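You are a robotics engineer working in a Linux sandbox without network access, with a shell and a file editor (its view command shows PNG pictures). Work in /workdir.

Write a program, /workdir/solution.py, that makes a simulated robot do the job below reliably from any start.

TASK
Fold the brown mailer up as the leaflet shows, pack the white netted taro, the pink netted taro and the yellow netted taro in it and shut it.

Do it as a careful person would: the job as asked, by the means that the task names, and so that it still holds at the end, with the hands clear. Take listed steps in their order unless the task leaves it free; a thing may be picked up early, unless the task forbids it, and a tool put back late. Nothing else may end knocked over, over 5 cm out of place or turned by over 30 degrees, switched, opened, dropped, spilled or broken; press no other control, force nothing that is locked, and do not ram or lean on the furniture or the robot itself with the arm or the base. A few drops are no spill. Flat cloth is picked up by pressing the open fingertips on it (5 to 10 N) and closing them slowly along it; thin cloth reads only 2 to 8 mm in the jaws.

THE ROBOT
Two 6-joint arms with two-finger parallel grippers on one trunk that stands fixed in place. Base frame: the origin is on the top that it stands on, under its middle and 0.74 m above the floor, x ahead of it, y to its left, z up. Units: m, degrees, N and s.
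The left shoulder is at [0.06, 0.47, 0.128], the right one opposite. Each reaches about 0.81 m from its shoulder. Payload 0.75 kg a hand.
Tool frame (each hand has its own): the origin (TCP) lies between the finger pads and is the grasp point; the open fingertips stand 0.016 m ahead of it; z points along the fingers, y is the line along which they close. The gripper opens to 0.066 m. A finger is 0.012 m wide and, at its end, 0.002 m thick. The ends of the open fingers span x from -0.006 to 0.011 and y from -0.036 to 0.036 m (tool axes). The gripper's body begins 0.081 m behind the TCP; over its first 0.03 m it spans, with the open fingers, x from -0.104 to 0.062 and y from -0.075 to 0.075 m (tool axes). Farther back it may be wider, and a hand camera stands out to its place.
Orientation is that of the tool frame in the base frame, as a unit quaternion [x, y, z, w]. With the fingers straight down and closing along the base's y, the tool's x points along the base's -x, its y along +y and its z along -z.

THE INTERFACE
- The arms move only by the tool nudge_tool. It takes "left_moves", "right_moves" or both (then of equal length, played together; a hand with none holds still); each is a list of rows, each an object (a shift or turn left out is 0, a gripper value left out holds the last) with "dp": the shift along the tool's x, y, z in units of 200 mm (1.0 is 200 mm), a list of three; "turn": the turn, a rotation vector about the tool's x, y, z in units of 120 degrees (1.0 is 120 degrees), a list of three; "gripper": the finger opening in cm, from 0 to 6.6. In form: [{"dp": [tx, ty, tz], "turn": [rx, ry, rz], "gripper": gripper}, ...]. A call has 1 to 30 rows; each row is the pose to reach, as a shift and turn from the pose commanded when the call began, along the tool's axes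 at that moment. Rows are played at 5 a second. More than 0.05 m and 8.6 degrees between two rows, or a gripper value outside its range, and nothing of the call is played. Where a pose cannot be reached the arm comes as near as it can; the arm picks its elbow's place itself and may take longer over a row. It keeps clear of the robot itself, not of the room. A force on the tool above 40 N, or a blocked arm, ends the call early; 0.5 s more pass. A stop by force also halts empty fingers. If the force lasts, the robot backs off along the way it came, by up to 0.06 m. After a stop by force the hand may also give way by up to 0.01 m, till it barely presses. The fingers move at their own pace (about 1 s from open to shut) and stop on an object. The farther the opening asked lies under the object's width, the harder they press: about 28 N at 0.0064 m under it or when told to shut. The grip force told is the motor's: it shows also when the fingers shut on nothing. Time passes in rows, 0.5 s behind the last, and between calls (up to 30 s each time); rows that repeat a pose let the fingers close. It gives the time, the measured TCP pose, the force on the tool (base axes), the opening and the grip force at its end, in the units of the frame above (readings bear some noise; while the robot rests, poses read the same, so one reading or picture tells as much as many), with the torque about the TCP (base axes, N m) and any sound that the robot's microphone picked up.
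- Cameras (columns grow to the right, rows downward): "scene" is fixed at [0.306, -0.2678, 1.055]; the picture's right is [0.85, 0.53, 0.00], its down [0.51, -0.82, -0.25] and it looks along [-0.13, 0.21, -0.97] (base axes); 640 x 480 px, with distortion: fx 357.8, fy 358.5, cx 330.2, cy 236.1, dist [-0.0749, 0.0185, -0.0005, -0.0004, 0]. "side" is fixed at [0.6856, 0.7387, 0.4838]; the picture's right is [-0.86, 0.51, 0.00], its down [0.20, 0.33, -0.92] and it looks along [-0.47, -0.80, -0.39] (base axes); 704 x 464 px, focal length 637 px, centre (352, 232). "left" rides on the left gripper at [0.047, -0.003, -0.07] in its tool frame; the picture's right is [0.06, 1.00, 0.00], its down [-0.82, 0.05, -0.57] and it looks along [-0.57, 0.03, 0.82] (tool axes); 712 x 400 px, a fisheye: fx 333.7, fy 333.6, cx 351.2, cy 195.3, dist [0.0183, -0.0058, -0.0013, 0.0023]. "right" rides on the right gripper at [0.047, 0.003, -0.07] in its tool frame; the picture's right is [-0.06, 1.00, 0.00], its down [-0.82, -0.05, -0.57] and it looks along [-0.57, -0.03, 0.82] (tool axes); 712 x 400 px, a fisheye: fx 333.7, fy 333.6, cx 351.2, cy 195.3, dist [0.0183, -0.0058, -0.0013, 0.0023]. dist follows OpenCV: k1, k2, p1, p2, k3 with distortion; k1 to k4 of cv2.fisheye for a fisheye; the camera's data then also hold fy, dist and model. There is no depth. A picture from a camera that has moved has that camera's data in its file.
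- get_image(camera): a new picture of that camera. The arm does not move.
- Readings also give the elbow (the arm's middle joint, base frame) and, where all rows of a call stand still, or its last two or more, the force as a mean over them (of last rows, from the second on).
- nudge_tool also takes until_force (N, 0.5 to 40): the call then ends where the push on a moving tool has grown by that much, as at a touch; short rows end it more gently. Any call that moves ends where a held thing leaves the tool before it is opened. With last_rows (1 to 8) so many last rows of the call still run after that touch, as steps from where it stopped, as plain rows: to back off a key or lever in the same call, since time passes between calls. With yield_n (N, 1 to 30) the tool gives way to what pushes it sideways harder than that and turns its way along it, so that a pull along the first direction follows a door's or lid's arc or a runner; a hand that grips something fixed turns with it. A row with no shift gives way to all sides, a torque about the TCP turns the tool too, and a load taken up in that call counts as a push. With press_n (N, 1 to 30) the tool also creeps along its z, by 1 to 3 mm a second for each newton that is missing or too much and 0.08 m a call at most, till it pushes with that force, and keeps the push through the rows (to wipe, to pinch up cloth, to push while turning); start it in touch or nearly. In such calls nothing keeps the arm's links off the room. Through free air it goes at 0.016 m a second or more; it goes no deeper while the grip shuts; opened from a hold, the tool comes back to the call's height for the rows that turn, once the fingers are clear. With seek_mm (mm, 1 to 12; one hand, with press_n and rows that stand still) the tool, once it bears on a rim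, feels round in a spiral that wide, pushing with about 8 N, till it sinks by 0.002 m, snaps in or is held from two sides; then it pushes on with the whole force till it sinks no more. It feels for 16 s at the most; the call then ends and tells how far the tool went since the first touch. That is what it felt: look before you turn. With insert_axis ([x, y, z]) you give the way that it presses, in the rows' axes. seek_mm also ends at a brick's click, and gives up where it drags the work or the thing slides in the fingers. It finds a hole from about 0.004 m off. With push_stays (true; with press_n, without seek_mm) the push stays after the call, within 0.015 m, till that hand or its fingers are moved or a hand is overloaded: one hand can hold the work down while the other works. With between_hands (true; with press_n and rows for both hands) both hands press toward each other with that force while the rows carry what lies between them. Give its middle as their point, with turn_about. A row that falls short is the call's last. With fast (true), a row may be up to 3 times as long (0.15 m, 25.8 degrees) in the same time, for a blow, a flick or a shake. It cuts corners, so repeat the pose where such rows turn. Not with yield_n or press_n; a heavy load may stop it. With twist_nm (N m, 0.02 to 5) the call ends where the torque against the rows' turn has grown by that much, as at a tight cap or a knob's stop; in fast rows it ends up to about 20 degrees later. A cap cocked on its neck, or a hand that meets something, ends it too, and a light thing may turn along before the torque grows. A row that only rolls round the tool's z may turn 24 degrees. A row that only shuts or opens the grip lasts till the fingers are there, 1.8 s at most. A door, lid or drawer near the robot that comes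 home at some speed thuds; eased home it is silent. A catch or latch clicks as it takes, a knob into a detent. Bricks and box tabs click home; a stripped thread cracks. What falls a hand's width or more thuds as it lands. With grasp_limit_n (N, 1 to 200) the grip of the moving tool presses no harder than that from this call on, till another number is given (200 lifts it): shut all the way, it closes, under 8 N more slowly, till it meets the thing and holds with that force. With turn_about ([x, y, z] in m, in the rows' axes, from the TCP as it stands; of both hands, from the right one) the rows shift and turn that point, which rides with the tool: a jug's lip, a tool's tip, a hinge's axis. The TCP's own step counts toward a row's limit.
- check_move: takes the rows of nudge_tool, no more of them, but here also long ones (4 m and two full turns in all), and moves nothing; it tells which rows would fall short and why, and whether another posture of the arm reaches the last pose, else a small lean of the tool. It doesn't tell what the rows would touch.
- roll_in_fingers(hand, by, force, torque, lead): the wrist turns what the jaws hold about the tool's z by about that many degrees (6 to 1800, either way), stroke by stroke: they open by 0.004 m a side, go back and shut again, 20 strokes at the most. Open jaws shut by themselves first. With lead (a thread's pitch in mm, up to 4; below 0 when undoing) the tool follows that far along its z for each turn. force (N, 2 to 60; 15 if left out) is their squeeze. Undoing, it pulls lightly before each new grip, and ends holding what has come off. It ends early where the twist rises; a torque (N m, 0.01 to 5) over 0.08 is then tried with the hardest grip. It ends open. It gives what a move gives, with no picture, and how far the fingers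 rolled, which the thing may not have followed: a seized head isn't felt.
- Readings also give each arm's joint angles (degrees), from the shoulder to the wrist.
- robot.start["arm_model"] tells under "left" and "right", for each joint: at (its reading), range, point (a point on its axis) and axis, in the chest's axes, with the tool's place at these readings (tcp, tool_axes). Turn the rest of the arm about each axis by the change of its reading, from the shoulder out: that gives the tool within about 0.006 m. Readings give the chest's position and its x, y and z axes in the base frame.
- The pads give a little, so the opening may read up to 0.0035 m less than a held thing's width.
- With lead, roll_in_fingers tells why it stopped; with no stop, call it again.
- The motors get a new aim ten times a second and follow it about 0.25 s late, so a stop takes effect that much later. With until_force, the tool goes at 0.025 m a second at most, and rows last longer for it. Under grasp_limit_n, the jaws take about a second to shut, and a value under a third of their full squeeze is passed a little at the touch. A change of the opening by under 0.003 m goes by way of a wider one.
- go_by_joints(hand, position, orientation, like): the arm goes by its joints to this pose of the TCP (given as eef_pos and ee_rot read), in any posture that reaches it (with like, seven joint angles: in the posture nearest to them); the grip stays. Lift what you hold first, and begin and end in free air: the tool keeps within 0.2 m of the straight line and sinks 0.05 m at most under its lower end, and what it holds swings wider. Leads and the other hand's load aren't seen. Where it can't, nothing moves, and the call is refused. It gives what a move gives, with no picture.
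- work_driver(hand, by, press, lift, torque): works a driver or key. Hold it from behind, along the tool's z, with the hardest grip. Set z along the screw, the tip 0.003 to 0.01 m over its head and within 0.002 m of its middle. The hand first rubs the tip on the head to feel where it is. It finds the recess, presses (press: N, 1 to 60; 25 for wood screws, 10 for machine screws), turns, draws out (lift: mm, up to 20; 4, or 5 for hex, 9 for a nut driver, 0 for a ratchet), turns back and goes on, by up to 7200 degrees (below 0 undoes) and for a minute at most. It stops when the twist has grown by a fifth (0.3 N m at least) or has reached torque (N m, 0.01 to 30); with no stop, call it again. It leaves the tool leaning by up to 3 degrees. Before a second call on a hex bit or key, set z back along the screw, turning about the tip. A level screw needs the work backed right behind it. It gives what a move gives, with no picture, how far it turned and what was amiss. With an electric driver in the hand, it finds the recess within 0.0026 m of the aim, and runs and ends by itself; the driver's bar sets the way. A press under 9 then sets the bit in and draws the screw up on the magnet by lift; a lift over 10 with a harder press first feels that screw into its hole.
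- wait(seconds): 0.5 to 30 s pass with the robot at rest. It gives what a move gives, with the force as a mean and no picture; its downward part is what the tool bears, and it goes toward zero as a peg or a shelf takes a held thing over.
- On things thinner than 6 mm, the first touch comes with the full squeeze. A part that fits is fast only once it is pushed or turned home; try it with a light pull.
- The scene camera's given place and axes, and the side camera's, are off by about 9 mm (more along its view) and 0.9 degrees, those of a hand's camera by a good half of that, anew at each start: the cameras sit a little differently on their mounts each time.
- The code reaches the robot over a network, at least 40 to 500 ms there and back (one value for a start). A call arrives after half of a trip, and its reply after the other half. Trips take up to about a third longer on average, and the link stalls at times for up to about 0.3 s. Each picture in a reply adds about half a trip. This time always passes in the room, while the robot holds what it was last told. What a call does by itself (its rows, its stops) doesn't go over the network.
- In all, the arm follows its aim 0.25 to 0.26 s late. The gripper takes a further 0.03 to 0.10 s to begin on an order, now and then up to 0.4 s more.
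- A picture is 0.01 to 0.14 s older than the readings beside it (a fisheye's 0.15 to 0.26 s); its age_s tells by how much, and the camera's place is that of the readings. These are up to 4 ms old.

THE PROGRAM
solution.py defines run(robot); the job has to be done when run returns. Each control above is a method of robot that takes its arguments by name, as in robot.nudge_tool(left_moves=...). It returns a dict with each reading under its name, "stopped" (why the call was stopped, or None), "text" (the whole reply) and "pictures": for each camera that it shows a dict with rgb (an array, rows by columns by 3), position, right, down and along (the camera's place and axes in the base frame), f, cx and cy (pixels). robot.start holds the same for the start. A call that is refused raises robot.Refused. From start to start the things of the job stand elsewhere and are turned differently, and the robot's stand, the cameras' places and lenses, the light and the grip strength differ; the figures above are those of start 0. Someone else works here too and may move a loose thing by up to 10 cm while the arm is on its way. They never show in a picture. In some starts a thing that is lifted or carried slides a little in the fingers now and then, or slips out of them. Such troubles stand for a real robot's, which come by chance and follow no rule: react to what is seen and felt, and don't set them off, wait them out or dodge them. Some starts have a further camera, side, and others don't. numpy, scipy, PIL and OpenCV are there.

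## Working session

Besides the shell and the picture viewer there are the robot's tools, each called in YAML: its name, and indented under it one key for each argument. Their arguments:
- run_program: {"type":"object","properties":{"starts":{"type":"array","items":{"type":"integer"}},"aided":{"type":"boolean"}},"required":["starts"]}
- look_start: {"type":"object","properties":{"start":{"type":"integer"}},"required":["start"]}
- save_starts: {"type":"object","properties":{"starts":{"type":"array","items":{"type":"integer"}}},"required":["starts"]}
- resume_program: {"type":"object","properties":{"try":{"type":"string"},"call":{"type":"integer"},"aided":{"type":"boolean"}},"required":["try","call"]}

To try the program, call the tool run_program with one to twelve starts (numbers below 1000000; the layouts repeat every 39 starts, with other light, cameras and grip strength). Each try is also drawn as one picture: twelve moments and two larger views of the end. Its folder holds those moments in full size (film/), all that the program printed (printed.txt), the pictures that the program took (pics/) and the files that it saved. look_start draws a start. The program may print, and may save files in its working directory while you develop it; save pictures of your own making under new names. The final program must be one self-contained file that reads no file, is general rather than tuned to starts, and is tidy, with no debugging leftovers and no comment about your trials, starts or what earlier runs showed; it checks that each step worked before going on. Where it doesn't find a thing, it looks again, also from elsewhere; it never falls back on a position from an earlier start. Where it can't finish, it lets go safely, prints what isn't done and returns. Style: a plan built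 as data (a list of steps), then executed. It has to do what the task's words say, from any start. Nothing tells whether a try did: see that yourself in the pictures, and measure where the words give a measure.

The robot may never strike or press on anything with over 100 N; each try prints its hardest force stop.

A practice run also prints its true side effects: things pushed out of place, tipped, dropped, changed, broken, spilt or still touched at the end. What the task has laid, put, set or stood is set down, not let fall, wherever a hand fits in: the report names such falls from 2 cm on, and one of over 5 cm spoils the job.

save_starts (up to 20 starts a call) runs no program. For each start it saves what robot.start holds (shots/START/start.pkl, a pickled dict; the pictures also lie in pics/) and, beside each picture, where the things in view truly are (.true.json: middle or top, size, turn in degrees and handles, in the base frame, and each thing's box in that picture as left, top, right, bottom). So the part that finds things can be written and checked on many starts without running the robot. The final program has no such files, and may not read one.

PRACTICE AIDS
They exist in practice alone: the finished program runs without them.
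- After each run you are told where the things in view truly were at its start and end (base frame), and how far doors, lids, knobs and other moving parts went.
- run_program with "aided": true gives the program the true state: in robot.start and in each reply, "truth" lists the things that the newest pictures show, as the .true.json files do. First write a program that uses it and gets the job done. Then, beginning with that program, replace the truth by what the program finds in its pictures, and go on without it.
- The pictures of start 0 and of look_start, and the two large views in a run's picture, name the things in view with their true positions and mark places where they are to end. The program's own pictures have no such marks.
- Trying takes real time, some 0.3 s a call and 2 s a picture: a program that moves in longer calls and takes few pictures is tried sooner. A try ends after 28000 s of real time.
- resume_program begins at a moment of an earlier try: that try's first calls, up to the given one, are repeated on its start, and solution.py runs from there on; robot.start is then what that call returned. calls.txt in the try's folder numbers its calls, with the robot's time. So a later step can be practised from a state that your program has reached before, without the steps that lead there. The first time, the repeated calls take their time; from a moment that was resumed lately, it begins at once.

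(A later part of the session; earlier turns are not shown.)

run_program:
  starts: [107,108,110,112,113,114,115,116]

```text
start 107: the program ran to its end; ended at 1742 s after 910 calls; force stops 0; side effects: none; picture: runs/054_start107/film.png
truly, at the start (base frame, m): brown mailer middle [0.208, 0.131, 0.002], turned 62.0 degrees; white netted taro middle [0.141, -0.241, 0.017], turned 179.0 degrees; brown mailer inside top [0.205, 0.133, 0.003], turned 62.0 degrees; pink netted taro middle [0.029, -0.135, 0.017], turned 165.0 degrees; yellow netted taro middle [0.309, 0.372, 0.018], turned -165.0 degrees; brown mailer left front ear middle [0.228, -0.015, 0.002], turned to -0.0 degrees (shut 90.0, open 0.0); brown mailer front wall middle [0.286, 0.09, 0.002], turned to 0.0 degrees (shut 90.0, open 0.0); brown mailer right inner wall middle [0.303, 0.307, 0.002], turned to 0.0 degrees (shut 90.0, open 0.0); brown mailer left outer wall middle [0.147, 0.017, 0.002], turned to -0.0 degrees (shut 90.0, open 0.0); brown mailer right wall top middle [0.286, 0.277, 0.002], turned to 0.0 degrees (shut 90.0, open 0.0); brown mailer left wall top middle [0.13, -0.014, 0.002], turned to 0.0 degrees (shut 90.0, open 0.0); brown mailer right outer wall middle [0.27, 0.246, 0.002], turned to -0.0 degrees (shut 90.0, open 0.0); brown mailer right front ear middle [0.341, 0.196, 0.002], turned to -0.0 degrees (shut 90.0, open 0.0); brown mailer left inner wall middle [0.114, -0.044, 0.002], turned to 0.0 degrees (shut 90.0, open 0.0); brown mailer right back ear middle [0.189, 0.278, 0.002], turned to 0.0 degrees (shut 90.0, open 0.0); brown mailer left back ear middle [0.075, 0.067, 0.002], turned to 0.0 degrees (shut 90.0, open 0.0)
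truly, at the end (base frame, m): brown mailer middle [0.242, 0.002, 0.002], turned 88.0 degrees; white netted taro middle [0.25, -0.052, 0.02], turned 166.0 degrees; brown mailer inside top [0.238, 0.003, 0.003], turned 88.0 degrees; pink netted taro middle [0.23, 0.004, 0.02], turned 171.0 degrees; yellow netted taro middle [0.256, 0.065, 0.021], turned -177.0 degrees; brown mailer right wall top middle [0.246, 0.098, 0.065], turned to 88.5 degrees (shut 90.0, open 0.0); brown mailer left wall top middle [0.239, -0.093, 0.065], turned to 87.3 degrees (shut 90.0, open 0.0); brown mailer right outer wall middle [0.246, 0.101, 0.033], turned to 89.6 degrees (shut 90.0, open 0.0); brown mailer left outer wall middle [0.239, -0.096, 0.033], turned to 89.6 degrees (shut 90.0, open 0.0); brown mailer left front ear middle [0.273, -0.094, 0.034], turned to 89.5 degrees (shut 90.0, open 0.0); brown mailer right front ear middle [0.279, 0.096, 0.034], turned to 89.5 degrees (shut 90.0, open 0.0); brown mailer right inner wall middle [0.245, 0.094, 0.034], turned to 90.8 degrees (shut 90.0, open 0.0); brown mailer right back ear middle [0.215, 0.099, 0.031], turned to 89.5 degrees (shut 90.0, open 0.0); brown mailer right lid wing middle [0.244, 0.09, 0.039], turned to 89.1 degrees (shut 90.0, open 0.0); brown mailer left inner wall middle [0.239, -0.089, 0.034], turned to 92.0 degrees (shut 90.0, open 0.0); brown mailer left lid wing middle [0.238, -0.085, 0.039], turned to 89.1 degrees (shut 90.0, open 0.0)
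truly, parts that move: brown mailer left front ear turns from 90 (shut) to 0 (open) degrees: -0 at the start, -20.2 to 137.7 on the way, 89.5 at the end; brown mailer front wall turns from 90 (shut) to 0 (open) degrees: 0 at the start, 0 to 145.3 on the way, 85.6 at the end; brown mailer right inner wall turns from 90 (shut) to 0 (open) degrees: 0 at the start, -0.1 to 106 on the way, 90.8 at the end; brown mailer left outer wall turns from 90 (shut) to 0 (open) degrees: -0 at the start, -0 to 90.4 on the way, 89.6 at the end; brown mailer right wall top turns from 90 (shut) to 0 (open) degrees: 0 at the start, 0 to 97.9 on the way, 88.5 at the end; brown mailer left wall top turns from 90 (shut) to 0 (open) degrees: 0 at the start, 0 to 97.9 on the way, 87.3 at the end; brown mailer right outer wall turns from 90 (shut) to 0 (open) degrees: -0 at the start, -0 to 90.4 on the way, 89.6 at the end; brown mailer right front ear turns from 90 (shut) to 0 (open) degrees: -0 at the start, -20.2 to 140.9 on the way, 89.5 at the end
The mailer is folded, packed and shut.

start 108: the program ran to its end; ended at 1234 s after 762 calls; force stops 2, the hardest at 56 N; side effects: netted white was dropped, not set down; white netted taro was let fall 16 cm into its place; picture: runs/054_start108/film.png
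truly, at the start (base frame, m): brown mailer middle [0.282, -0.074, 0.002], turned 91.0 degrees; white netted taro middle [0.111, -0.352, 0.017], turned 164.0 degrees; brown mailer inside top [0.278, -0.074, 0.003], turned 91.0 degrees; pink netted taro middle [0.081, -0.258, 0.017], turned -180.0 degrees; yellow netted taro middle [0.265, 0.317, 0.018], turned -129.0 degrees; brown mailer right outer wall middle [0.279, 0.056, 0.002], turned to -0.0 degrees (shut 90.0, open 0.0); brown mailer right wall top middle [0.278, 0.091, 0.002], turned to 0.0 degrees (shut 90.0, open 0.0); brown mailer right front ear middle [0.366, 0.048, 0.002], turned to -0.0 degrees (shut 90.0, open 0.0); brown mailer right back ear middle [0.192, 0.044, 0.002], turned to 0.0 degrees (shut 90.0, open 0.0); brown mailer front wall middle [0.369, -0.072, 0.002], turned to -0.0 degrees (shut 90.0, open 0.0); brown mailer right inner wall middle [0.277, 0.125, 0.002], turned to 0.0 degrees (shut 90.0, open 0.0); brown mailer back wall middle [0.194, -0.076, 0.002], turned to -0.0 degrees (shut 90.0, open 0.0); brown mailer right lid wing middle [0.104, 0.032, 0.002], turned to 0.0 degrees (shut 90.0, open 0.0); brown mailer lid middle [0.107, -0.078, 0.002], turned to -0.0 degrees (shut 90.0, open 0.0); brown mailer left outer wall middle [0.285, -0.204, 0.002], turned to -0.0 degrees (shut 90.0, open 0.0); brown mailer left front ear middle [0.371, -0.192, 0.002], turned to -0.0 degrees (shut 90.0, open 0.0)
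truly, at the end (base frame, m): brown mailer middle [0.238, 0.005, 0.002], turned 88.0 degrees; white netted taro middle [0.254, -0.135, 0.017], turned 77.0 degrees; brown mailer inside top [0.234, 0.005, 0.003], turned 88.0 degrees; pink netted taro middle [0.081, -0.258, 0.017], turned -180.0 degrees; yellow netted taro middle [0.077, 0.253, 0.018], turned 177.0 degrees; brown mailer left lid wing middle [0.177, -0.104, 0.12], turned to 0.8 degrees (shut 90.0, open 0.0); brown mailer left wall top middle [0.235, -0.09, 0.065], turned to 85.2 degrees (shut 90.0, open 0.0); brown mailer left outer wall middle [0.235, -0.094, 0.033], turned to 89.6 degrees (shut 90.0, open 0.0); brown mailer left front ear middle [0.269, -0.091, 0.033], turned to 89.5 degrees (shut 90.0, open 0.0); brown mailer left inner wall middle [0.236, -0.086, 0.034], turned to 94.1 degrees (shut 90.0, open 0.0); brown mailer left back ear middle [0.204, -0.089, 0.032], turned to 89.5 degrees (shut 90.0, open 0.0); brown mailer right lid wing middle [0.183, 0.117, 0.12], turned to 0.2 degrees (shut 90.0, open 0.0); brown mailer lid middle [0.18, 0.007, 0.119], turned to -0.1 degrees (shut 90.0, open 0.0); brown mailer front wall middle [0.297, 0.003, 0.033], turned to 86.0 degrees (shut 90.0, open 0.0); brown mailer back wall middle [0.181, 0.007, 0.033], turned to 89.4 degrees (shut 90.0, open 0.0); brown mailer tuck flap middle [0.179, 0.007, 0.202], turned to 0.0 degrees (shut 90.0, open 0.0)
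truly, parts that move: brown mailer right outer wall turns from 90 (shut) to 0 (open) degrees: -0 at the start, -0 to 90.4 on the way, 89.5 at the end; brown mailer right wall top turns from 90 (shut) to 0 (open) degrees: 0 at the start, 0 to 98.8 on the way, 90 at the end; brown mailer right front ear turns from 90 (shut) to 0 (open) degrees: -0 at the start, -22.7 to 140.5 on the way, 89.5 at the end; brown mailer right back ear turns from 90 (shut) to 0 (open) degrees: 0 at the start, -33.2 to 141.6 on the way, 89.5 at the end; brown mailer front wall turns from 90 (shut) to 0 (open) degrees: -0 at the start, -0 to 146.2 on the way, 86 at the end; brown mailer right inner wall turns from 90 (shut) to 0 (open) degrees: 0 at the start, 0 to 94.3 on the way, 89.3 at the end; brown mailer back wall turns from 90 (shut) to 0 (open) degrees: -0 at the start, -0.3 to 147.6 on the way, 89.4 at the end; brown mailer right lid wing turns from 90 (shut) to 0 (open) degrees: 0 at the start, 0 to 0.3 on the way, 0.2 at the end
Trouble in "pack the white taro": the right arm meets a joint limit [ 106.  -31.   64.    1.   35. -183.]
Trouble in "pack the white taro": the right arm meets a joint limit [ 106.  -25.   67.    1.   26. -183.]
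Trouble in "pack the white taro": the white taro is not where it was
Trouble in "pack the white taro": the right arm meets a joint limit [106. -25.  67.   1.  26. 177.]
Trouble in "pack the white taro": a move was stopped: stopped in row 1 (right hand): the force on the tool passed its limit at 56 N (the readings are from after the stop); the commanded pose is now the measured one
Trouble in "pack the white taro": the right arm meets a joint limit [106. -30.  64.   0.  35. 178.]
Trouble in "pack the white taro": a move was stopped: stopped in row 6 (right hand): the force on the tool passed its limit at 42 N (the readings are from after the stop); the commanded pose is now the measured one
Trouble in "pack the white taro": the right arm meets a joint limit [106. -30.  64.  -0.  35. 178.]
Not done: pack the white taro; pack the pink taro; pack the yellow taro; fold in the right wing of the lid; fold in the left wing of the lid; bend the tuck flap; tuck the lid in; press the lid shut

start 110: the program ran to its end; ended at 1577 s after 989 calls; force stops 1, the hardest at 40 N; side effects: none; picture: runs/054_start110/film.png
truly, at the start (base frame, m): brown mailer middle [0.171, 0.049, 0.002], turned 62.0 degrees; white netted taro middle [0.177, -0.212, 0.017], turned 153.0 degrees; brown mailer inside top [0.168, 0.05, 0.003], turned 62.0 degrees; pink netted taro middle [0.003, -0.231, 0.017], turned 162.0 degrees; yellow netted taro middle [0.208, 0.268, 0.018], turned -135.0 degrees; brown mailer right front ear middle [0.304, 0.113, 0.002], turned to -0.0 degrees (shut 90.0, open 0.0); brown mailer right inner wall middle [0.265, 0.224, 0.002], turned to 0.0 degrees (shut 90.0, open 0.0); brown mailer right wall top middle [0.249, 0.194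, 0.002], turned to 0.0 degrees (shut 90.0, open 0.0); brown mailer right outer wall middle [0.232, 0.163, 0.002], turned to -0.0 degrees (shut 90.0, open 0.0); brown mailer left front ear middle [0.191, -0.098, 0.002], turned to -0.0 degrees (shut 90.0, open 0.0); brown mailer front wall middle [0.248, 0.007, 0.002], turned to 0.0 degrees (shut 90.0, open 0.0); brown mailer right back ear middle [0.151, 0.195, 0.002], turned to 0.0 degrees (shut 90.0, open 0.0); brown mailer left outer wall middle [0.11, -0.066, 0.002], turned to -0.0 degrees (shut 90.0, open 0.0); brown mailer left wall top middle [0.093, -0.097, 0.002], turned to 0.0 degrees (shut 90.0, open 0.0); brown mailer left inner wall middle [0.077, -0.127, 0.002], turned to 0.0 degrees (shut 90.0, open 0.0); brown mailer back wall middle [0.093, 0.09, 0.002], turned to -0.0 degrees (shut 90.0, open 0.0)
truly, at the end (base frame, m): brown mailer middle [0.242, 0.004, 0.002], turned 88.0 degrees; white netted taro middle [0.233, -0.05, 0.02], turned 166.0 degrees; brown mailer inside top [0.238, 0.005, 0.003], turned 88.0 degrees; pink netted taro middle [0.227, 0.007, 0.02], turned 179.0 degrees; yellow netted taro middle [0.247, 0.066, 0.021], turned 178.0 degrees; brown mailer right wall top middle [0.246, 0.1, 0.064], turned to 93.5 degrees (shut 90.0, open 0.0); brown mailer left wall top middle [0.239, -0.091, 0.065], turned to 87.3 degrees (shut 90.0, open 0.0); brown mailer right outer wall middle [0.246, 0.103, 0.033], turned to 89.6 degrees (shut 90.0, open 0.0); brown mailer right front ear middle [0.28, 0.098, 0.034], turned to 89.5 degrees (shut 90.0, open 0.0); brown mailer left outer wall middle [0.239, -0.094, 0.033], turned to 89.6 degrees (shut 90.0, open 0.0); brown mailer right back ear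 middle [0.215, 0.101, 0.031], turned to 89.5 degrees (shut 90.0, open 0.0); brown mailer right inner wall middle [0.246, 0.096, 0.033], turned to 85.8 degrees (shut 90.0, open 0.0); brown mailer left front ear middle [0.273, -0.092, 0.034], turned to 89.5 degrees (shut 90.0, open 0.0); brown mailer right lid wing middle [0.245, 0.091, 0.039], turned to 90.3 degrees (shut 90.0, open 0.0); brown mailer left inner wall middle [0.239, -0.087, 0.034], turned to 92.1 degrees (shut 90.0, open 0.0); brown mailer left lid wing middle [0.238, -0.083, 0.039], turned to 89.1 degrees (shut 90.0, open 0.0)
truly, parts that move: brown mailer right front ear turns from 90 (shut) to 0 (open) degrees: -0 at the start, -20.9 to 144.2 on the way, 89.5 at the end; brown mailer right inner wall turns from 90 (shut) to 0 (open) degrees: 0 at the start, -0.1 to 99.3 on the way, 85.8 at the end; brown mailer right wall top turns from 90 (shut) to 0 (open) degrees: 0 at the start, 0 to 99.2 on the way, 93.5 at the end; brown mailer right outer wall turns from 90 (shut) to 0 (open) degrees: -0 at the start, -0 to 90.4 on the way, 89.6 at the end; brown mailer left front ear turns from 90 (shut) to 0 (open) degrees: -0 at the start, -20.9 to 137.8 on the way, 89.5 at the end; brown mailer front wall turns from 90 (shut) to 0 (open) degrees: 0 at the start, 0 to 145.6 on the way, 84.9 at the end; brown mailer right back ear turns from 90 (shut) to 0 (open) degrees: 0 at the start, -32.3 to 145.6 on the way, 89.5 at the end; brown mailer left outer wall turns from 90 (shut) to 0 (open) degrees: -0 at the start, -0 to 90.4 on the way, 89.6 at the end
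Trouble in "pack the white taro": the right arm cannot reach [301. -23.  98.]
Trouble in "fold in the right wing of the lid": a move was stopped: a hand is held back
The mailer is folded, packed and shut.

start 112: the program ran to its end; ended at 1632 s after 1018 calls; force stops 0; side effects: none; picture: runs/054_start112/film.png
truly, at the start (base frame, m): brown mailer middle [0.223, 0.039, 0.002], turned 76.0 degrees; white netted taro middle [0.156, -0.322, 0.017], turned 163.0 degrees; brown mailer inside top [0.219, 0.04, 0.003], turned 76.0 degrees; pink netted taro middle [0.163, -0.226, 0.017], turned 164.0 degrees; yellow netted taro middle [0.097, 0.325, 0.018], turned -146.0 degrees; brown mailer right front ear middle [0.336, 0.134, 0.002], turned to -0.0 degrees (shut 90.0, open 0.0); brown mailer left front ear middle [0.277, -0.099, 0.002], turned to -0.0 degrees (shut 90.0, open 0.0); brown mailer front wall middle [0.308, 0.017, 0.002], turned to 0.0 degrees (shut 90.0, open 0.0); brown mailer right outer wall middle [0.255, 0.165, 0.002], turned to -0.0 degrees (shut 90.0, open 0.0); brown mailer right wall top middle [0.264, 0.199, 0.002], turned to 0.0 degrees (shut 90.0, open 0.0); brown mailer left wall top middle [0.182, -0.121, 0.002], turned to 0.0 degrees (shut 90.0, open 0.0); brown mailer left outer wall middle [0.191, -0.087, 0.002], turned to -0.0 degrees (shut 90.0, open 0.0); brown mailer left inner wall middle [0.173, -0.154, 0.002], turned to 0.0 degrees (shut 90.0, open 0.0); brown mailer right inner wall middle [0.272, 0.232, 0.002], turned to 0.0 degrees (shut 90.0, open 0.0); brown mailer right back ear middle [0.169, 0.177, 0.002], turned to 0.0 degrees (shut 90.0, open 0.0); brown mailer back wall middle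 [0.137, 0.061, 0.002], turned to -0.0 degrees (shut 90.0, open 0.0)
truly, at the end (base frame, m): brown mailer middle [0.24, 0.002, 0.002], turned 86.0 degrees; white netted taro middle [0.239, -0.057, 0.02], turned 171.0 degrees; brown mailer inside top [0.236, 0.003, 0.003], turned 86.0 degrees; pink netted taro middle [0.221, 0.006, 0.02], turned 174.0 degrees; yellow netted taro middle [0.252, 0.048, 0.021], turned 178.0 degrees; brown mailer right wall top middle [0.247, 0.097, 0.065], turned to 89.0 degrees (shut 90.0, open 0.0); brown mailer left wall top middle [0.232, -0.093, 0.065], turned to 80.6 degrees (shut 90.0, open 0.0); brown mailer right outer wall middle [0.247, 0.101, 0.033], turned to 89.6 degrees (shut 90.0, open 0.0); brown mailer right back ear middle [0.216, 0.1, 0.031], turned to 89.5 degrees (shut 90.0, open 0.0); brown mailer right inner wall middle [0.247, 0.094, 0.034], turned to 90.3 degrees (shut 90.0, open 0.0); brown mailer right front ear middle [0.282, 0.095, 0.034], turned to 89.5 degrees (shut 90.0, open 0.0); brown mailer right lid wing middle [0.245, 0.088, 0.039], turned to 92.8 degrees (shut 90.0, open 0.0); brown mailer left outer wall middle [0.232, -0.096, 0.033], turned to 89.6 degrees (shut 90.0, open 0.0); brown mailer left front ear middle [0.267, -0.095, 0.034], turned to 89.5 degrees (shut 90.0, open 0.0); brown mailer left inner wall middle [0.233, -0.089, 0.035], turned to 98.6 degrees (shut 90.0, open 0.0); brown mailer left lid wing middle [0.232, -0.085, 0.039], turned to 89.4 degrees (shut 90.0, open 0.0)
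truly, parts that move: brown mailer right front ear turns from 90 (shut) to 0 (open) degrees: -0 at the start, -20.8 to 139.9 on the way, 89.5 at the end; brown mailer left front ear turns from 90 (shut) to 0 (open) degrees: -0 at the start, -20.8 to 142.1 on the way, 89.5 at the end; brown mailer front wall turns from 90 (shut) to 0 (open) degrees: 0 at the start, 0 to 145.5 on the way, 84 at the end; brown mailer right outer wall turns from 90 (shut) to 0 (open) degrees: -0 at the start, -0 to 90.4 on the way, 89.6 at the end; brown mailer right wall top turns from 90 (shut) to 0 (open) degrees: 0 at the start, 0 to 98 on the way, 89 at the end; brown mailer left wall top turns from 90 (shut) to 0 (open) degrees: 0 at the start, 0 to 81.4 on the way, 80.6 at the end; brown mailer left outer wall turns from 90 (shut) to 0 (open) degrees: -0 at the start, -0 to 90.4 on the way, 89.6 at the end; brown mailer left inner wall turns from 90 (shut) to 0 (open) degrees: 0 at the start, 0 to 109 on the way, 98.6 at the end
Trouble in "tuck the lid in": a move was stopped: right hand out of reach, approached as far as the arm can
The mailer is folded, packed and shut.

start 113: the program ran to its end; ended at 1632 s after 904 calls; force stops 0; side effects: none; picture: runs/054_start113/film.png
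truly, at the start (base frame, m): brown mailer middle [0.248, -0.007, 0.002], turned 109.0 degrees; white netted taro middle [0.226, -0.264, 0.017], turned 132.0 degrees; brown mailer inside top [0.245, -0.009, 0.003], turned 109.0 degrees; pink netted taro middle [0.078, -0.265, 0.017], turned 150.0 degrees; yellow netted taro middle [0.333, 0.306, 0.018], turned -176.0 degrees; brown mailer right front ear middle [0.292, 0.134, 0.002], turned to -0.0 degrees (shut 90.0, open 0.0); brown mailer front wall middle [0.332, 0.021, 0.002], turned to 0.0 degrees (shut 90.0, open 0.0); brown mailer right outer wall middle [0.207, 0.116, 0.002], turned to -0.0 degrees (shut 90.0, open 0.0); brown mailer right wall top middle [0.196, 0.149, 0.002], turned to 0.0 degrees (shut 90.0, open 0.0); brown mailer right inner wall middle [0.185, 0.181, 0.002], turned to 0.0 degrees (shut 90.0, open 0.0); brown mailer left front ear middle [0.369, -0.093, 0.002], turned to -0.0 degrees (shut 90.0, open 0.0); brown mailer left inner wall middle [0.312, -0.196, 0.002], turned to 0.0 degrees (shut 90.0, open 0.0); brown mailer left wall top middle [0.301, -0.164, 0.002], turned to 0.0 degrees (shut 90.0, open 0.0); brown mailer left outer wall middle [0.29, -0.131, 0.002], turned to -0.0 degrees (shut 90.0, open 0.0); brown mailer right back ear middle [0.128, 0.079, 0.002], turned to 0.0 degrees (shut 90.0, open 0.0); brown mailer back wall middle [0.165, -0.036, 0.002], turned to -0.0 degrees (shut 90.0, open 0.0)
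truly, at the end (base frame, m): brown mailer middle [0.236, -0.002, 0.002], turned 88.0 degrees; white netted taro middle [0.236, -0.056, 0.02], turned 174.0 degrees; brown mailer inside top [0.232, -0.002, 0.003], turned 88.0 degrees; pink netted taro middle [0.218, 0.0, 0.02], turned 169.0 degrees; yellow netted taro middle [0.251, 0.042, 0.021], turned -177.0 degrees; brown mailer right wall top middle [0.24, 0.093, 0.065], turned to 89.6 degrees (shut 90.0, open 0.0); brown mailer left wall top middle [0.233, -0.097, 0.065], turned to 85.6 degrees (shut 90.0, open 0.0); brown mailer right outer wall middle [0.24, 0.097, 0.033], turned to 89.6 degrees (shut 90.0, open 0.0); brown mailer left outer wall middle [0.233, -0.1, 0.033], turned to 89.6 degrees (shut 90.0, open 0.0); brown mailer left front ear middle [0.268, -0.098, 0.034], turned to 89.5 degrees (shut 90.0, open 0.0); brown mailer right front ear middle [0.274, 0.092, 0.034], turned to 89.5 degrees (shut 90.0, open 0.0); brown mailer right inner wall middle [0.239, 0.09, 0.034], turned to 89.8 degrees (shut 90.0, open 0.0); brown mailer right lid wing middle [0.238, 0.086, 0.039], turned to 89.1 degrees (shut 90.0, open 0.0); brown mailer right back ear middle [0.209, 0.094, 0.031], turned to 89.5 degrees (shut 90.0, open 0.0); brown mailer left inner wall middle [0.233, -0.093, 0.034], turned to 93.7 degrees (shut 90.0, open 0.0); brown mailer left lid wing middle [0.233, -0.089, 0.039], turned to 89.1 degrees (shut 90.0, open 0.0)
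truly, parts that move: brown mailer right front ear turns from 90 (shut) to 0 (open) degrees: -0 at the start, -21.1 to 141.5 on the way, 89.5 at the end; brown mailer front wall turns from 90 (shut) to 0 (open) degrees: 0 at the start, 0 to 145.6 on the way, 84.1 at the end; brown mailer right outer wall turns from 90 (shut) to 0 (open) degrees: -0 at the start, -0 to 90.4 on the way, 89.6 at the end; brown mailer right wall top turns from 90 (shut) to 0 (open) degrees: 0 at the start, 0 to 98.9 on the way, 89.6 at the end; brown mailer right inner wall turns from 90 (shut) to 0 (open) degrees: 0 at the start, -0.1 to 97.5 on the way, 89.8 at the end; brown mailer left front ear turns from 90 (shut) to 0 (open) degrees: -0 at the start, -21.1 to 135.5 on the way, 89.5 at the end; brown mailer left inner wall turns from 90 (shut) to 0 (open) degrees: 0 at the start, 0 to 110 on the way, 93.7 at the end; brown mailer left wall top turns from 90 (shut) to 0 (open) degrees: 0 at the start, 0 to 98 on the way, 85.6 at the end
The mailer is folded, packed and shut.

start 114: the program ran to its end; ended at 1442 s after 850 calls; force stops 0; side effects: none; picture: runs/054_start114/film.png
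truly, at the start (base frame, m): brown mailer middle [0.209, -0.002, 0.002], turned 94.0 degrees; white netted taro middle [0.152, -0.311, 0.017], turned 146.0 degrees; brown mailer inside top [0.205, -0.002, 0.003], turned 94.0 degrees; pink netted taro middle [0.044, -0.248, 0.017], turned -146.0 degrees; yellow netted taro middle [0.141, 0.273, 0.018], turned -178.0 degrees; brown mailer front wall middle [0.297, 0.004, 0.002], turned to 0.0 degrees (shut 90.0, open 0.0); brown mailer right front ear middle [0.287, 0.124, 0.002], turned to -0.0 degrees (shut 90.0, open 0.0); brown mailer right outer wall middle [0.199, 0.128, 0.002], turned to -0.0 degrees (shut 90.0, open 0.0); brown mailer right wall top middle [0.197, 0.162, 0.002], turned to 0.0 degrees (shut 90.0, open 0.0); brown mailer left front ear middle [0.305, -0.115, 0.002], turned to -0.0 degrees (shut 90.0, open 0.0); brown mailer right inner wall middle [0.194, 0.196, 0.002], turned to 0.0 degrees (shut 90.0, open 0.0); brown mailer left inner wall middle [0.224, -0.201, 0.002], turned to 0.0 degrees (shut 90.0, open 0.0); brown mailer left wall top middle [0.222, -0.167, 0.002], turned to 0.0 degrees (shut 90.0, open 0.0); brown mailer left outer wall middle [0.219, -0.132, 0.002], turned to -0.0 degrees (shut 90.0, open 0.0); brown mailer right back ear middle [0.114, 0.111, 0.002], turned to 0.0 degrees (shut 90.0, open 0.0); brown mailer back wall middle [0.121, -0.009, 0.002], turned to -0.0 degrees (shut 90.0, open 0.0)
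truly, at the end (base frame, m): brown mailer middle [0.248, 0.002, 0.002], turned 87.0 degrees; white netted taro middle [0.251, -0.05, 0.02], turned 171.0 degrees; brown mailer inside top [0.244, 0.002, 0.003], turned 87.0 degrees; pink netted taro middle [0.231, 0.004, 0.02], turned 174.0 degrees; yellow netted taro middle [0.256, 0.063, 0.021], turned 176.0 degrees; brown mailer right wall top middle [0.254, 0.097, 0.064], turned to 92.5 degrees (shut 90.0, open 0.0); brown mailer left wall top middle [0.243, -0.093, 0.064], turned to 92.5 degrees (shut 90.0, open 0.0); brown mailer right outer wall middle [0.254, 0.1, 0.033], turned to 89.6 degrees (shut 90.0, open 0.0); brown mailer right back ear middle [0.223, 0.099, 0.031], turned to 89.5 degrees (shut 90.0, open 0.0); brown mailer left outer wall middle [0.242, -0.096, 0.033], turned to 89.6 degrees (shut 90.0, open 0.0); brown mailer right front ear middle [0.288, 0.095, 0.034], turned to 89.5 degrees (shut 90.0, open 0.0); brown mailer right inner wall middle [0.253, 0.093, 0.033], turned to 86.8 degrees (shut 90.0, open 0.0); brown mailer left front ear middle [0.277, -0.095, 0.034], turned to 89.5 degrees (shut 90.0, open 0.0); brown mailer right lid wing middle [0.252, 0.089, 0.039], turned to 89.0 degrees (shut 90.0, open 0.0); brown mailer left inner wall middle [0.243, -0.089, 0.033], turned to 86.8 degrees (shut 90.0, open 0.0); brown mailer left lid wing middle [0.242, -0.085, 0.039], turned to 90.3 degrees (shut 90.0, open 0.0)
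truly, parts that move: brown mailer front wall turns from 90 (shut) to 0 (open) degrees: 0 at the start, 0 to 145.1 on the way, 84.7 at the end; brown mailer right front ear turns from 90 (shut) to 0 (open) degrees: -0 at the start, -19.5 to 143.1 on the way, 89.5 at the end; brown mailer right outer wall turns from 90 (shut) to 0 (open) degrees: -0 at the start, -0 to 90.4 on the way, 89.6 at the end; brown mailer right wall top turns from 90 (shut) to 0 (open) degrees: 0 at the start, 0 to 98.1 on the way, 92.5 at the end; brown mailer left front ear turns from 90 (shut) to 0 (open) degrees: -0 at the start, -19.5 to 144.1 on the way, 89.5 at the end; brown mailer right inner wall turns from 90 (shut) to 0 (open) degrees: 0 at the start, 0 to 109.6 on the way, 86.8 at the end; brown mailer left inner wall turns from 90 (shut) to 0 (open) degrees: 0 at the start, 0 to 109.3 on the way, 86.8 at the end; brown mailer left wall top turns from 90 (shut) to 0 (open) degrees: 0 at the start, 0 to 98.6 on the way, 92.5 at the end
The mailer is folded, packed and shut.

start 115: the program ran to its end; ended at 1601 s after 937 calls; force stops 0; side effects: none; picture: runs/054_start115/film.png
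truly, at the start (base frame, m): brown mailer middle [0.231, 0.008, 0.002], turned 97.0 degrees; white netted taro middle [0.277, -0.283, 0.017], turned -177.0 degrees; brown mailer inside top [0.227, 0.007, 0.003], turned 97.0 degrees; pink netted taro middle [0.13, -0.211, 0.017], turned 171.0 degrees; yellow netted taro middle [0.098, 0.244, 0.018], turned -137.0 degrees; brown mailer front wall middle [0.318, 0.018, 0.002], turned to 0.0 degrees (shut 90.0, open 0.0); brown mailer right front ear middle [0.303, 0.137, 0.002], turned to -0.0 degrees (shut 90.0, open 0.0); brown mailer left front ear middle [0.331, -0.101, 0.002], turned to -0.0 degrees (shut 90.0, open 0.0); brown mailer right outer wall middle [0.215, 0.137, 0.002], turned to -0.0 degrees (shut 90.0, open 0.0); brown mailer right wall top middle [0.211, 0.171, 0.002], turned to 0.0 degrees (shut 90.0, open 0.0); brown mailer left outer wall middle [0.247, -0.121, 0.002], turned to -0.0 degrees (shut 90.0, open 0.0); brown mailer right inner wall middle [0.207, 0.206, 0.002], turned to 0.0 degrees (shut 90.0, open 0.0); brown mailer back wall middle [0.143, -0.003, 0.002], turned to -0.0 degrees (shut 90.0, open 0.0); brown mailer right back ear middle [0.131, 0.116, 0.002], turned to 0.0 degrees (shut 90.0, open 0.0); brown mailer left inner wall middle [0.255, -0.19, 0.002], turned to 0.0 degrees (shut 90.0, open 0.0); brown mailer left wall top middle [0.251, -0.156, 0.002], turned to 0.0 degrees (shut 90.0, open 0.0)
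truly, at the end (base frame, m): brown mailer middle [0.261, -0.006, 0.002], turned 87.0 degrees; white netted taro middle [0.267, -0.062, 0.02], turned 174.0 degrees; brown mailer inside top [0.257, -0.005, 0.003], turned 87.0 degrees; pink netted taro middle [0.248, -0.004, 0.02], turned 167.0 degrees; yellow netted taro middle [0.27, 0.055, 0.021], turned -180.0 degrees; brown mailer left wall top middle [0.257, -0.101, 0.065], turned to 86.9 degrees (shut 90.0, open 0.0); brown mailer right wall top middle [0.266, 0.09, 0.065], turned to 88.3 degrees (shut 90.0, open 0.0); brown mailer left outer wall middle [0.257, -0.104, 0.033], turned to 89.6 degrees (shut 90.0, open 0.0); brown mailer left front ear middle [0.292, -0.102, 0.034], turned to 89.5 degrees (shut 90.0, open 0.0); brown mailer left inner wall middle [0.257, -0.097, 0.034], turned to 92.4 degrees (shut 90.0, open 0.0); brown mailer left lid wing middle [0.257, -0.093, 0.039], turned to 89.1 degrees (shut 90.0, open 0.0); brown mailer left back ear middle [0.226, -0.099, 0.031], turned to 89.5 degrees (shut 90.0, open 0.0); brown mailer right outer wall middle [0.266, 0.093, 0.033], turned to 89.6 degrees (shut 90.0, open 0.0); brown mailer right back ear middle [0.235, 0.091, 0.031], turned to 89.5 degrees (shut 90.0, open 0.0); brown mailer right front ear middle [0.3, 0.088, 0.034], turned to 89.5 degrees (shut 90.0, open 0.0); brown mailer right inner wall middle [0.265, 0.086, 0.034], turned to 91.0 degrees (shut 90.0, open 0.0)
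truly, parts that move: brown mailer front wall turns from 90 (shut) to 0 (open) degrees: 0 at the start, 0 to 146.1 on the way, 83.9 at the end; brown mailer right front ear turns from 90 (shut) to 0 (open) degrees: -0 at the start, -22.3 to 137.2 on the way, 89.5 at the end; brown mailer left front ear turns from 90 (shut) to 0 (open) degrees: -0 at the start, -22.3 to 140.1 on the way, 89.5 at the end; brown mailer right outer wall turns from 90 (shut) to 0 (open) degrees: -0 at the start, -0 to 90.4 on the way, 89.6 at the end; brown mailer right wall top turns from 90 (shut) to 0 (open) degrees: 0 at the start, 0 to 93.7 on the way, 88.3 at the end; brown mailer left outer wall turns from 90 (shut) to 0 (open) degrees: -0 at the start, -0 to 90.4 on the way, 89.6 at the end; brown mailer right inner wall turns from 90 (shut) to 0 (open) degrees: 0 at the start, 0 to 107.5 on the way, 91 at the end; brown mailer back wall turns from 90 (shut) to 0 (open) degrees: -0 at the start, -0.9 to 148.6 on the way, 91.2 at the end
The mailer is folded, packed and shut.

start 116: the program ran to its end; ended at 1470 s after 887 calls; force stops 0; side effects: none; picture: runs/054_start116/film.png
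truly, at the start (base frame, m): brown mailer middle [0.2, 0.06, 0.002], turned 94.0 degrees; white netted taro middle [0.289, -0.106, 0.017], turned 142.0 degrees; brown mailer inside top [0.196, 0.06, 0.003], turned 94.0 degrees; pink netted taro middle [0.024, -0.232, 0.017], turned 175.0 degrees; yellow netted taro middle [0.08, 0.268, 0.018], turned -176.0 degrees; brown mailer left front ear middle [0.294, -0.054, 0.002], turned to -0.0 degrees (shut 90.0, open 0.0); brown mailer left wall top middle [0.21, -0.104, 0.002], turned to 0.0 degrees (shut 90.0, open 0.0); brown mailer left outer wall middle [0.208, -0.07, 0.002], turned to -0.0 degrees (shut 90.0, open 0.0); brown mailer left inner wall middle [0.212, -0.139, 0.002], turned to 0.0 degrees (shut 90.0, open 0.0); brown mailer right front ear middle [0.278, 0.186, 0.002], turned to -0.0 degrees (shut 90.0, open 0.0); brown mailer front wall middle [0.287, 0.066, 0.002], turned to 0.0 degrees (shut 90.0, open 0.0); brown mailer right outer wall middle [0.191, 0.19, 0.002], turned to -0.0 degrees (shut 90.0, open 0.0); brown mailer right wall top middle [0.189, 0.225, 0.002], turned to 0.0 degrees (shut 90.0, open 0.0); brown mailer right inner wall middle [0.187, 0.259, 0.002], turned to 0.0 degrees (shut 90.0, open 0.0); brown mailer left back ear middle [0.121, -0.065, 0.002], turned to 0.0 degrees (shut 90.0, open 0.0); brown mailer right back ear middle [0.105, 0.174, 0.002], turned to 0.0 degrees (shut 90.0, open 0.0)
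truly, at the end (base frame, m): brown mailer middle [0.251, 0.002, 0.002], turned 83.0 degrees; white netted taro middle [0.248, -0.051, 0.02], turned 169.0 degrees; brown mailer inside top [0.247, 0.003, 0.003], turned 83.0 degrees; pink netted taro middle [0.237, 0.006, 0.02], turned 165.0 degrees; yellow netted taro middle [0.265, 0.063, 0.021], turned 176.0 degrees; brown mailer right wall top middle [0.262, 0.097, 0.065], turned to 89.0 degrees (shut 90.0, open 0.0); brown mailer left wall top middle [0.239, -0.092, 0.065], turned to 90.6 degrees (shut 90.0, open 0.0); brown mailer right outer wall middle [0.263, 0.1, 0.033], turned to 89.6 degrees (shut 90.0, open 0.0); brown mailer right back ear middle [0.232, 0.1, 0.031], turned to 89.5 degrees (shut 90.0, open 0.0); brown mailer right inner wall middle [0.262, 0.093, 0.034], turned to 90.3 degrees (shut 90.0, open 0.0); brown mailer left front ear middle [0.273, -0.097, 0.034], turned to 89.5 degrees (shut 90.0, open 0.0); brown mailer right lid wing middle [0.261, 0.089, 0.039], turned to 89.1 degrees (shut 90.0, open 0.0); brown mailer left outer wall middle [0.238, -0.096, 0.033], turned to 89.6 degrees (shut 90.0, open 0.0); brown mailer right front ear middle [0.296, 0.092, 0.034], turned to 89.5 degrees (shut 90.0, open 0.0); brown mailer left inner wall middle [0.239, -0.089, 0.033], turned to 88.8 degrees (shut 90.0, open 0.0); brown mailer left lid wing middle [0.239, -0.085, 0.039], turned to 89.0 degrees (shut 90.0, open 0.0)
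truly, parts that move: brown mailer left front ear turns from 90 (shut) to 0 (open) degrees: -0 at the start, -19.8 to 143.3 on the way, 89.5 at the end; brown mailer left wall top turns from 90 (shut) to 0 (open) degrees: 0 at the start, 0 to 98.9 on the way, 90.6 at the end; brown mailer left outer wall turns from 90 (shut) to 0 (open) degrees: -0 at the start, -0 to 90.4 on the way, 89.6 at the end; brown mailer left inner wall turns from 90 (shut) to 0 (open) degrees: 0 at the start, 0 to 98.8 on the way, 88.8 at the end; brown mailer right front ear turns from 90 (shut) to 0 (open) degrees: -0 at the start, -19.8 to 144.6 on the way, 89.5 at the end; brown mailer front wall turns from 90 (shut) to 0 (open) degrees: 0 at the start, 0 to 145.1 on the way, 85.3 at the end; brown mailer right outer wall turns from 90 (shut) to 0 (open) degrees: -0 at the start, -0.1 to 90.4 on the way, 89.6 at the end; brown mailer right wall top turns from 90 (shut) to 0 (open) degrees: 0 at the start, 0 to 98.1 on the way, 89 at the end
The mailer is folded, packed and shut.
```

```bash
cd /workdir; cp solution.py final_v1.py; cp steps.py steps_v6.py; cp plan.py plan_v6.py; cp core.py core_v6.py; wc -l runs/054_start108/calls.txt; sed -n '1,3p;640,700p' runs/054_start108/calls.txt | cut -c1-170
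```

```text
762 runs/054_start108/calls.txt
1 2.4 s go_by_joints
2 5.3 s go_by_joints
3 6.5 s wait
640 1055.6 s check_move
641 1055.8 s check_move
642 1062.0 s nudge_tool
643 1063.2 s wait
644 1063.3 s get_image
645 1063.8 s check_move
646 1064.0 s check_move
647 1064.1 s check_move
648 1064.3 s check_move
649 1064.5 s check_move
650 1064.7 s check_move
651 1064.8 s check_move
652 1065.9 s nudge_tool
653 1067.0 s wait
654 1067.2 s get_image
655 1069.3 s nudge_tool
656 1070.2 s nudge_tool
657 1071.1 s nudge_tool
658 1072.6 s nudge_tool
659 1074.7 s wait
660 1077.4 s wait
661 1078.6 s wait
662 1078.8 s get_image
663 1080.1 s wait
664 1080.3 s get_image
665 1081.6 s wait
666 1081.7 s get_image
667 1085.2 s wait
668 1085.4 s get_image
669 1086.2 s check_move
670 1092.7 s nudge_tool
671 1093.8 s wait
672 1093.9 s get_image
673 1096.8 s wait
674 1098.0 s wait
675 1098.2 s get_image
676 1099.5 s wait
677 1099.7 s get_image
678 1101.0 s wait
679 1101.1 s get_image
680 1105.1 s wait
681 1105.2 s get_image
682 1110.1 s nudge_tool
683 1111.3 s wait
684 1111.4 s get_image
685 1116.1 s nudge_tool
686 1117.0 s nudge_tool
687 1117.9 s go_by_joints
688 1121.4 s nudge_tool
689 1122.5 s wait
690 1122.7 s get_image
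691 1127.5 s nudge_tool
692 1128.9 s nudge_tool
693 1129.8 s go_by_joints
694 1134.1 s nudge_tool
695 1135.2 s wait
696 1135.4 s get_image
697 1140.2 s nudge_tool
698 1141.0 s nudge_tool
699 1141.9 s go_by_joints
700 1146.2 s nudge_tool
```

View /workdir/runs/054_start108/film.png

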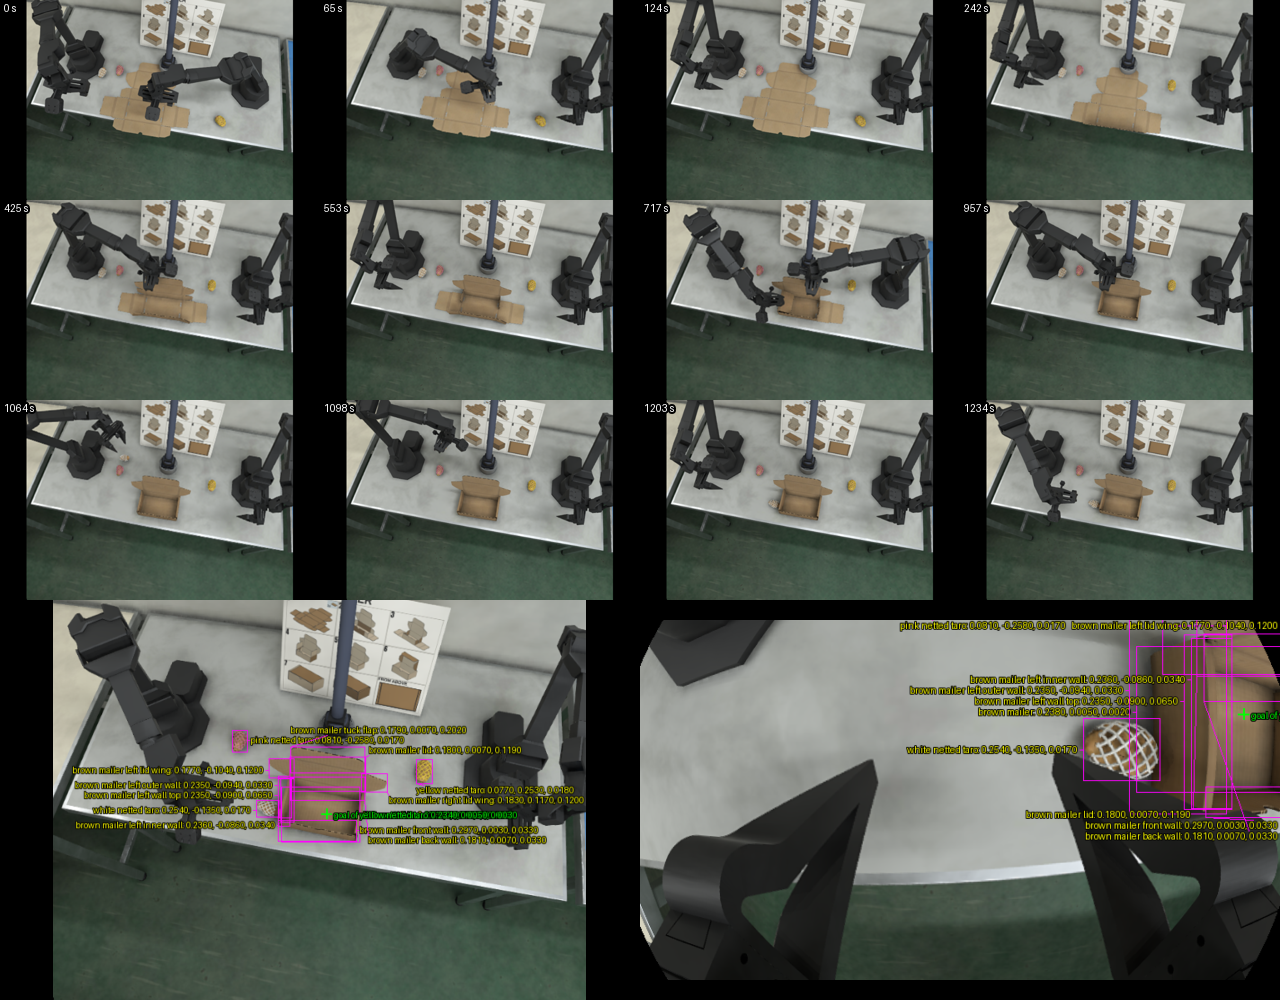

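```bash
cd /workdir && cat mo2.py; python - <<'E'
import re
for n in (110,112):
    L=[l.split() for l in open(f'/workdir/runs/054_start{n}/calls.txt')]
    t=[float(l[1]) for l in L];print(n,[(L[i][0],round(t[i]-t[i-1])) for i in range(1,len(L)) if L[i][3]=='wait' and t[i]-t[i-1]>7.5 and i>380])
E
ls runs/054_start110/pics | grep png | sort -n | tail -n 62 | tr '\n' ' '
```

```text
import sys,cv2,numpy as np
# mo2.py RUN START cols name... ; name[:x,y,w,h]
d=f'/workdir/runs/{int(sys.argv[1]):03d}_start{sys.argv[2]}/pics/';cols=int(sys.argv[3]);W=min(760,1900//cols);H=int(W*.7);ims=[]
for n in sys.argv[4:]:
    n,*c=n.split(':');im=cv2.imread(d+n+'.png')
    if c: x,y,w,h=map(int,c[0].split(','));im=im[y:y+h,x:x+w]
    k=min(W/im.shape[1],H/im.shape[0]);im=cv2.resize(im,None,fx=k,fy=k,interpolation=cv2.INTER_CUBIC)
    o=np.zeros((H,W,3),np.uint8);o[:im.shape[0],:im.shape[1]]=im[:H,:W];cv2.putText(o,n,(5,20),0,.6,(0,255,255),2);ims.append(o)
while len(ims)%cols: ims.append(np.zeros((H,W,3),np.uint8))
cv2.imwrite('/workdir/v/a.png',np.vstack([np.hstack(ims[i:i+cols]) for i in range(0,len(ims),cols)]))
110 [('392', 11), ('421', 11), ('451', 11), ('493', 9), ('521', 9), ('564', 9), ('593', 9), ('837', 13), ('872', 12), ('975', 16)]
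112 [('402', 11), ('443', 8), ('542', 9), ('583', 9), ('630', 9), ('866', 13), ('900', 13), ('1004', 16)]
654_scene.png 658_right.png 662_right.png 671_scene.png 673_left.png 689_scene.png 691_left.png 693_right.png 695_scene.png 697_scene.png 699_left.png 701_right.png 703_scene.png 707_right.png 711_right.png 720_scene.png 722_left.png 733_right.png 739_scene.png 741_left.png 743_right.png 745_scene.png 749_left.png 753_left.png 761_scene.png 763_right.png 774_left.png 780_scene.png 782_left.png 784_right.png 800_scene.png 802_left.png 804_right.png 814_scene.png 816_right.png 836_scene.png 838_left.png 840_right.png 856_scene.png 858_left.png 860_right.png 870_scene.png 872_right.png 891_scene.png 893_left.png 895_right.png 905_scene.png 907_left.png 926_scene.png 928_left.png 930_right.png 948_scene.png 950_left.png 952_right.png 968_scene.png 970_left.png 972_right.png 980_scene.png 982_left.png 1029_scene.png 1031_left.png 1033_right.png 
```

```bash
cd /workdir && python mo2.py 54 110 3 784_right 814_scene:170,100,320,240 816_right 836_scene:170,100,320,240 838_left 840_right 671_scene:170,100,320,240 689_scene:170,100,320,240 693_right; sed -n '645,668p;785,803p' runs/054_start110/calls.txt | awk '{printf "%s %s %s; ",$1,$2,$4}'
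```

```text
645 1047.1 wait; 646 1047.2 get_image; 647 1048.4 wait; 648 1048.5 get_image; 649 1049.8 wait; 650 1049.8 get_image; 651 1053.7 wait; 652 1053.8 get_image; 653 1055.3 wait; 654 1055.4 get_image; 655 1056.7 wait; 656 1056.8 get_image; 657 1058.1 wait; 658 1058.2 get_image; 659 1062.2 wait; 660 1062.4 get_image; 661 1062.9 check_move; 662 1066.6 nudge_tool; 663 1067.7 wait; 664 1067.8 get_image; 665 1068.1 check_move; 666 1069.7 nudge_tool; 667 1070.7 wait; 668 1070.8 get_image; 785 1225.2 check_move; 786 1226.6 nudge_tool; 787 1226.8 check_move; 788 1227.6 nudge_tool; 789 1230.2 nudge_tool; 790 1231.5 nudge_tool; 791 1232.4 go_by_joints; 792 1233.5 wait; 793 1233.6 get_image; 794 1234.8 wait; 795 1234.9 get_image; 796 1236.2 wait; 797 1236.3 get_image; 798 1243.9 nudge_tool; 799 1244.9 nudge_tool; 800 1245.9 nudge_tool; 801 1246.8 nudge_tool; 802 1247.7 nudge_tool; 803 1248.5 nudge_tool; 
```

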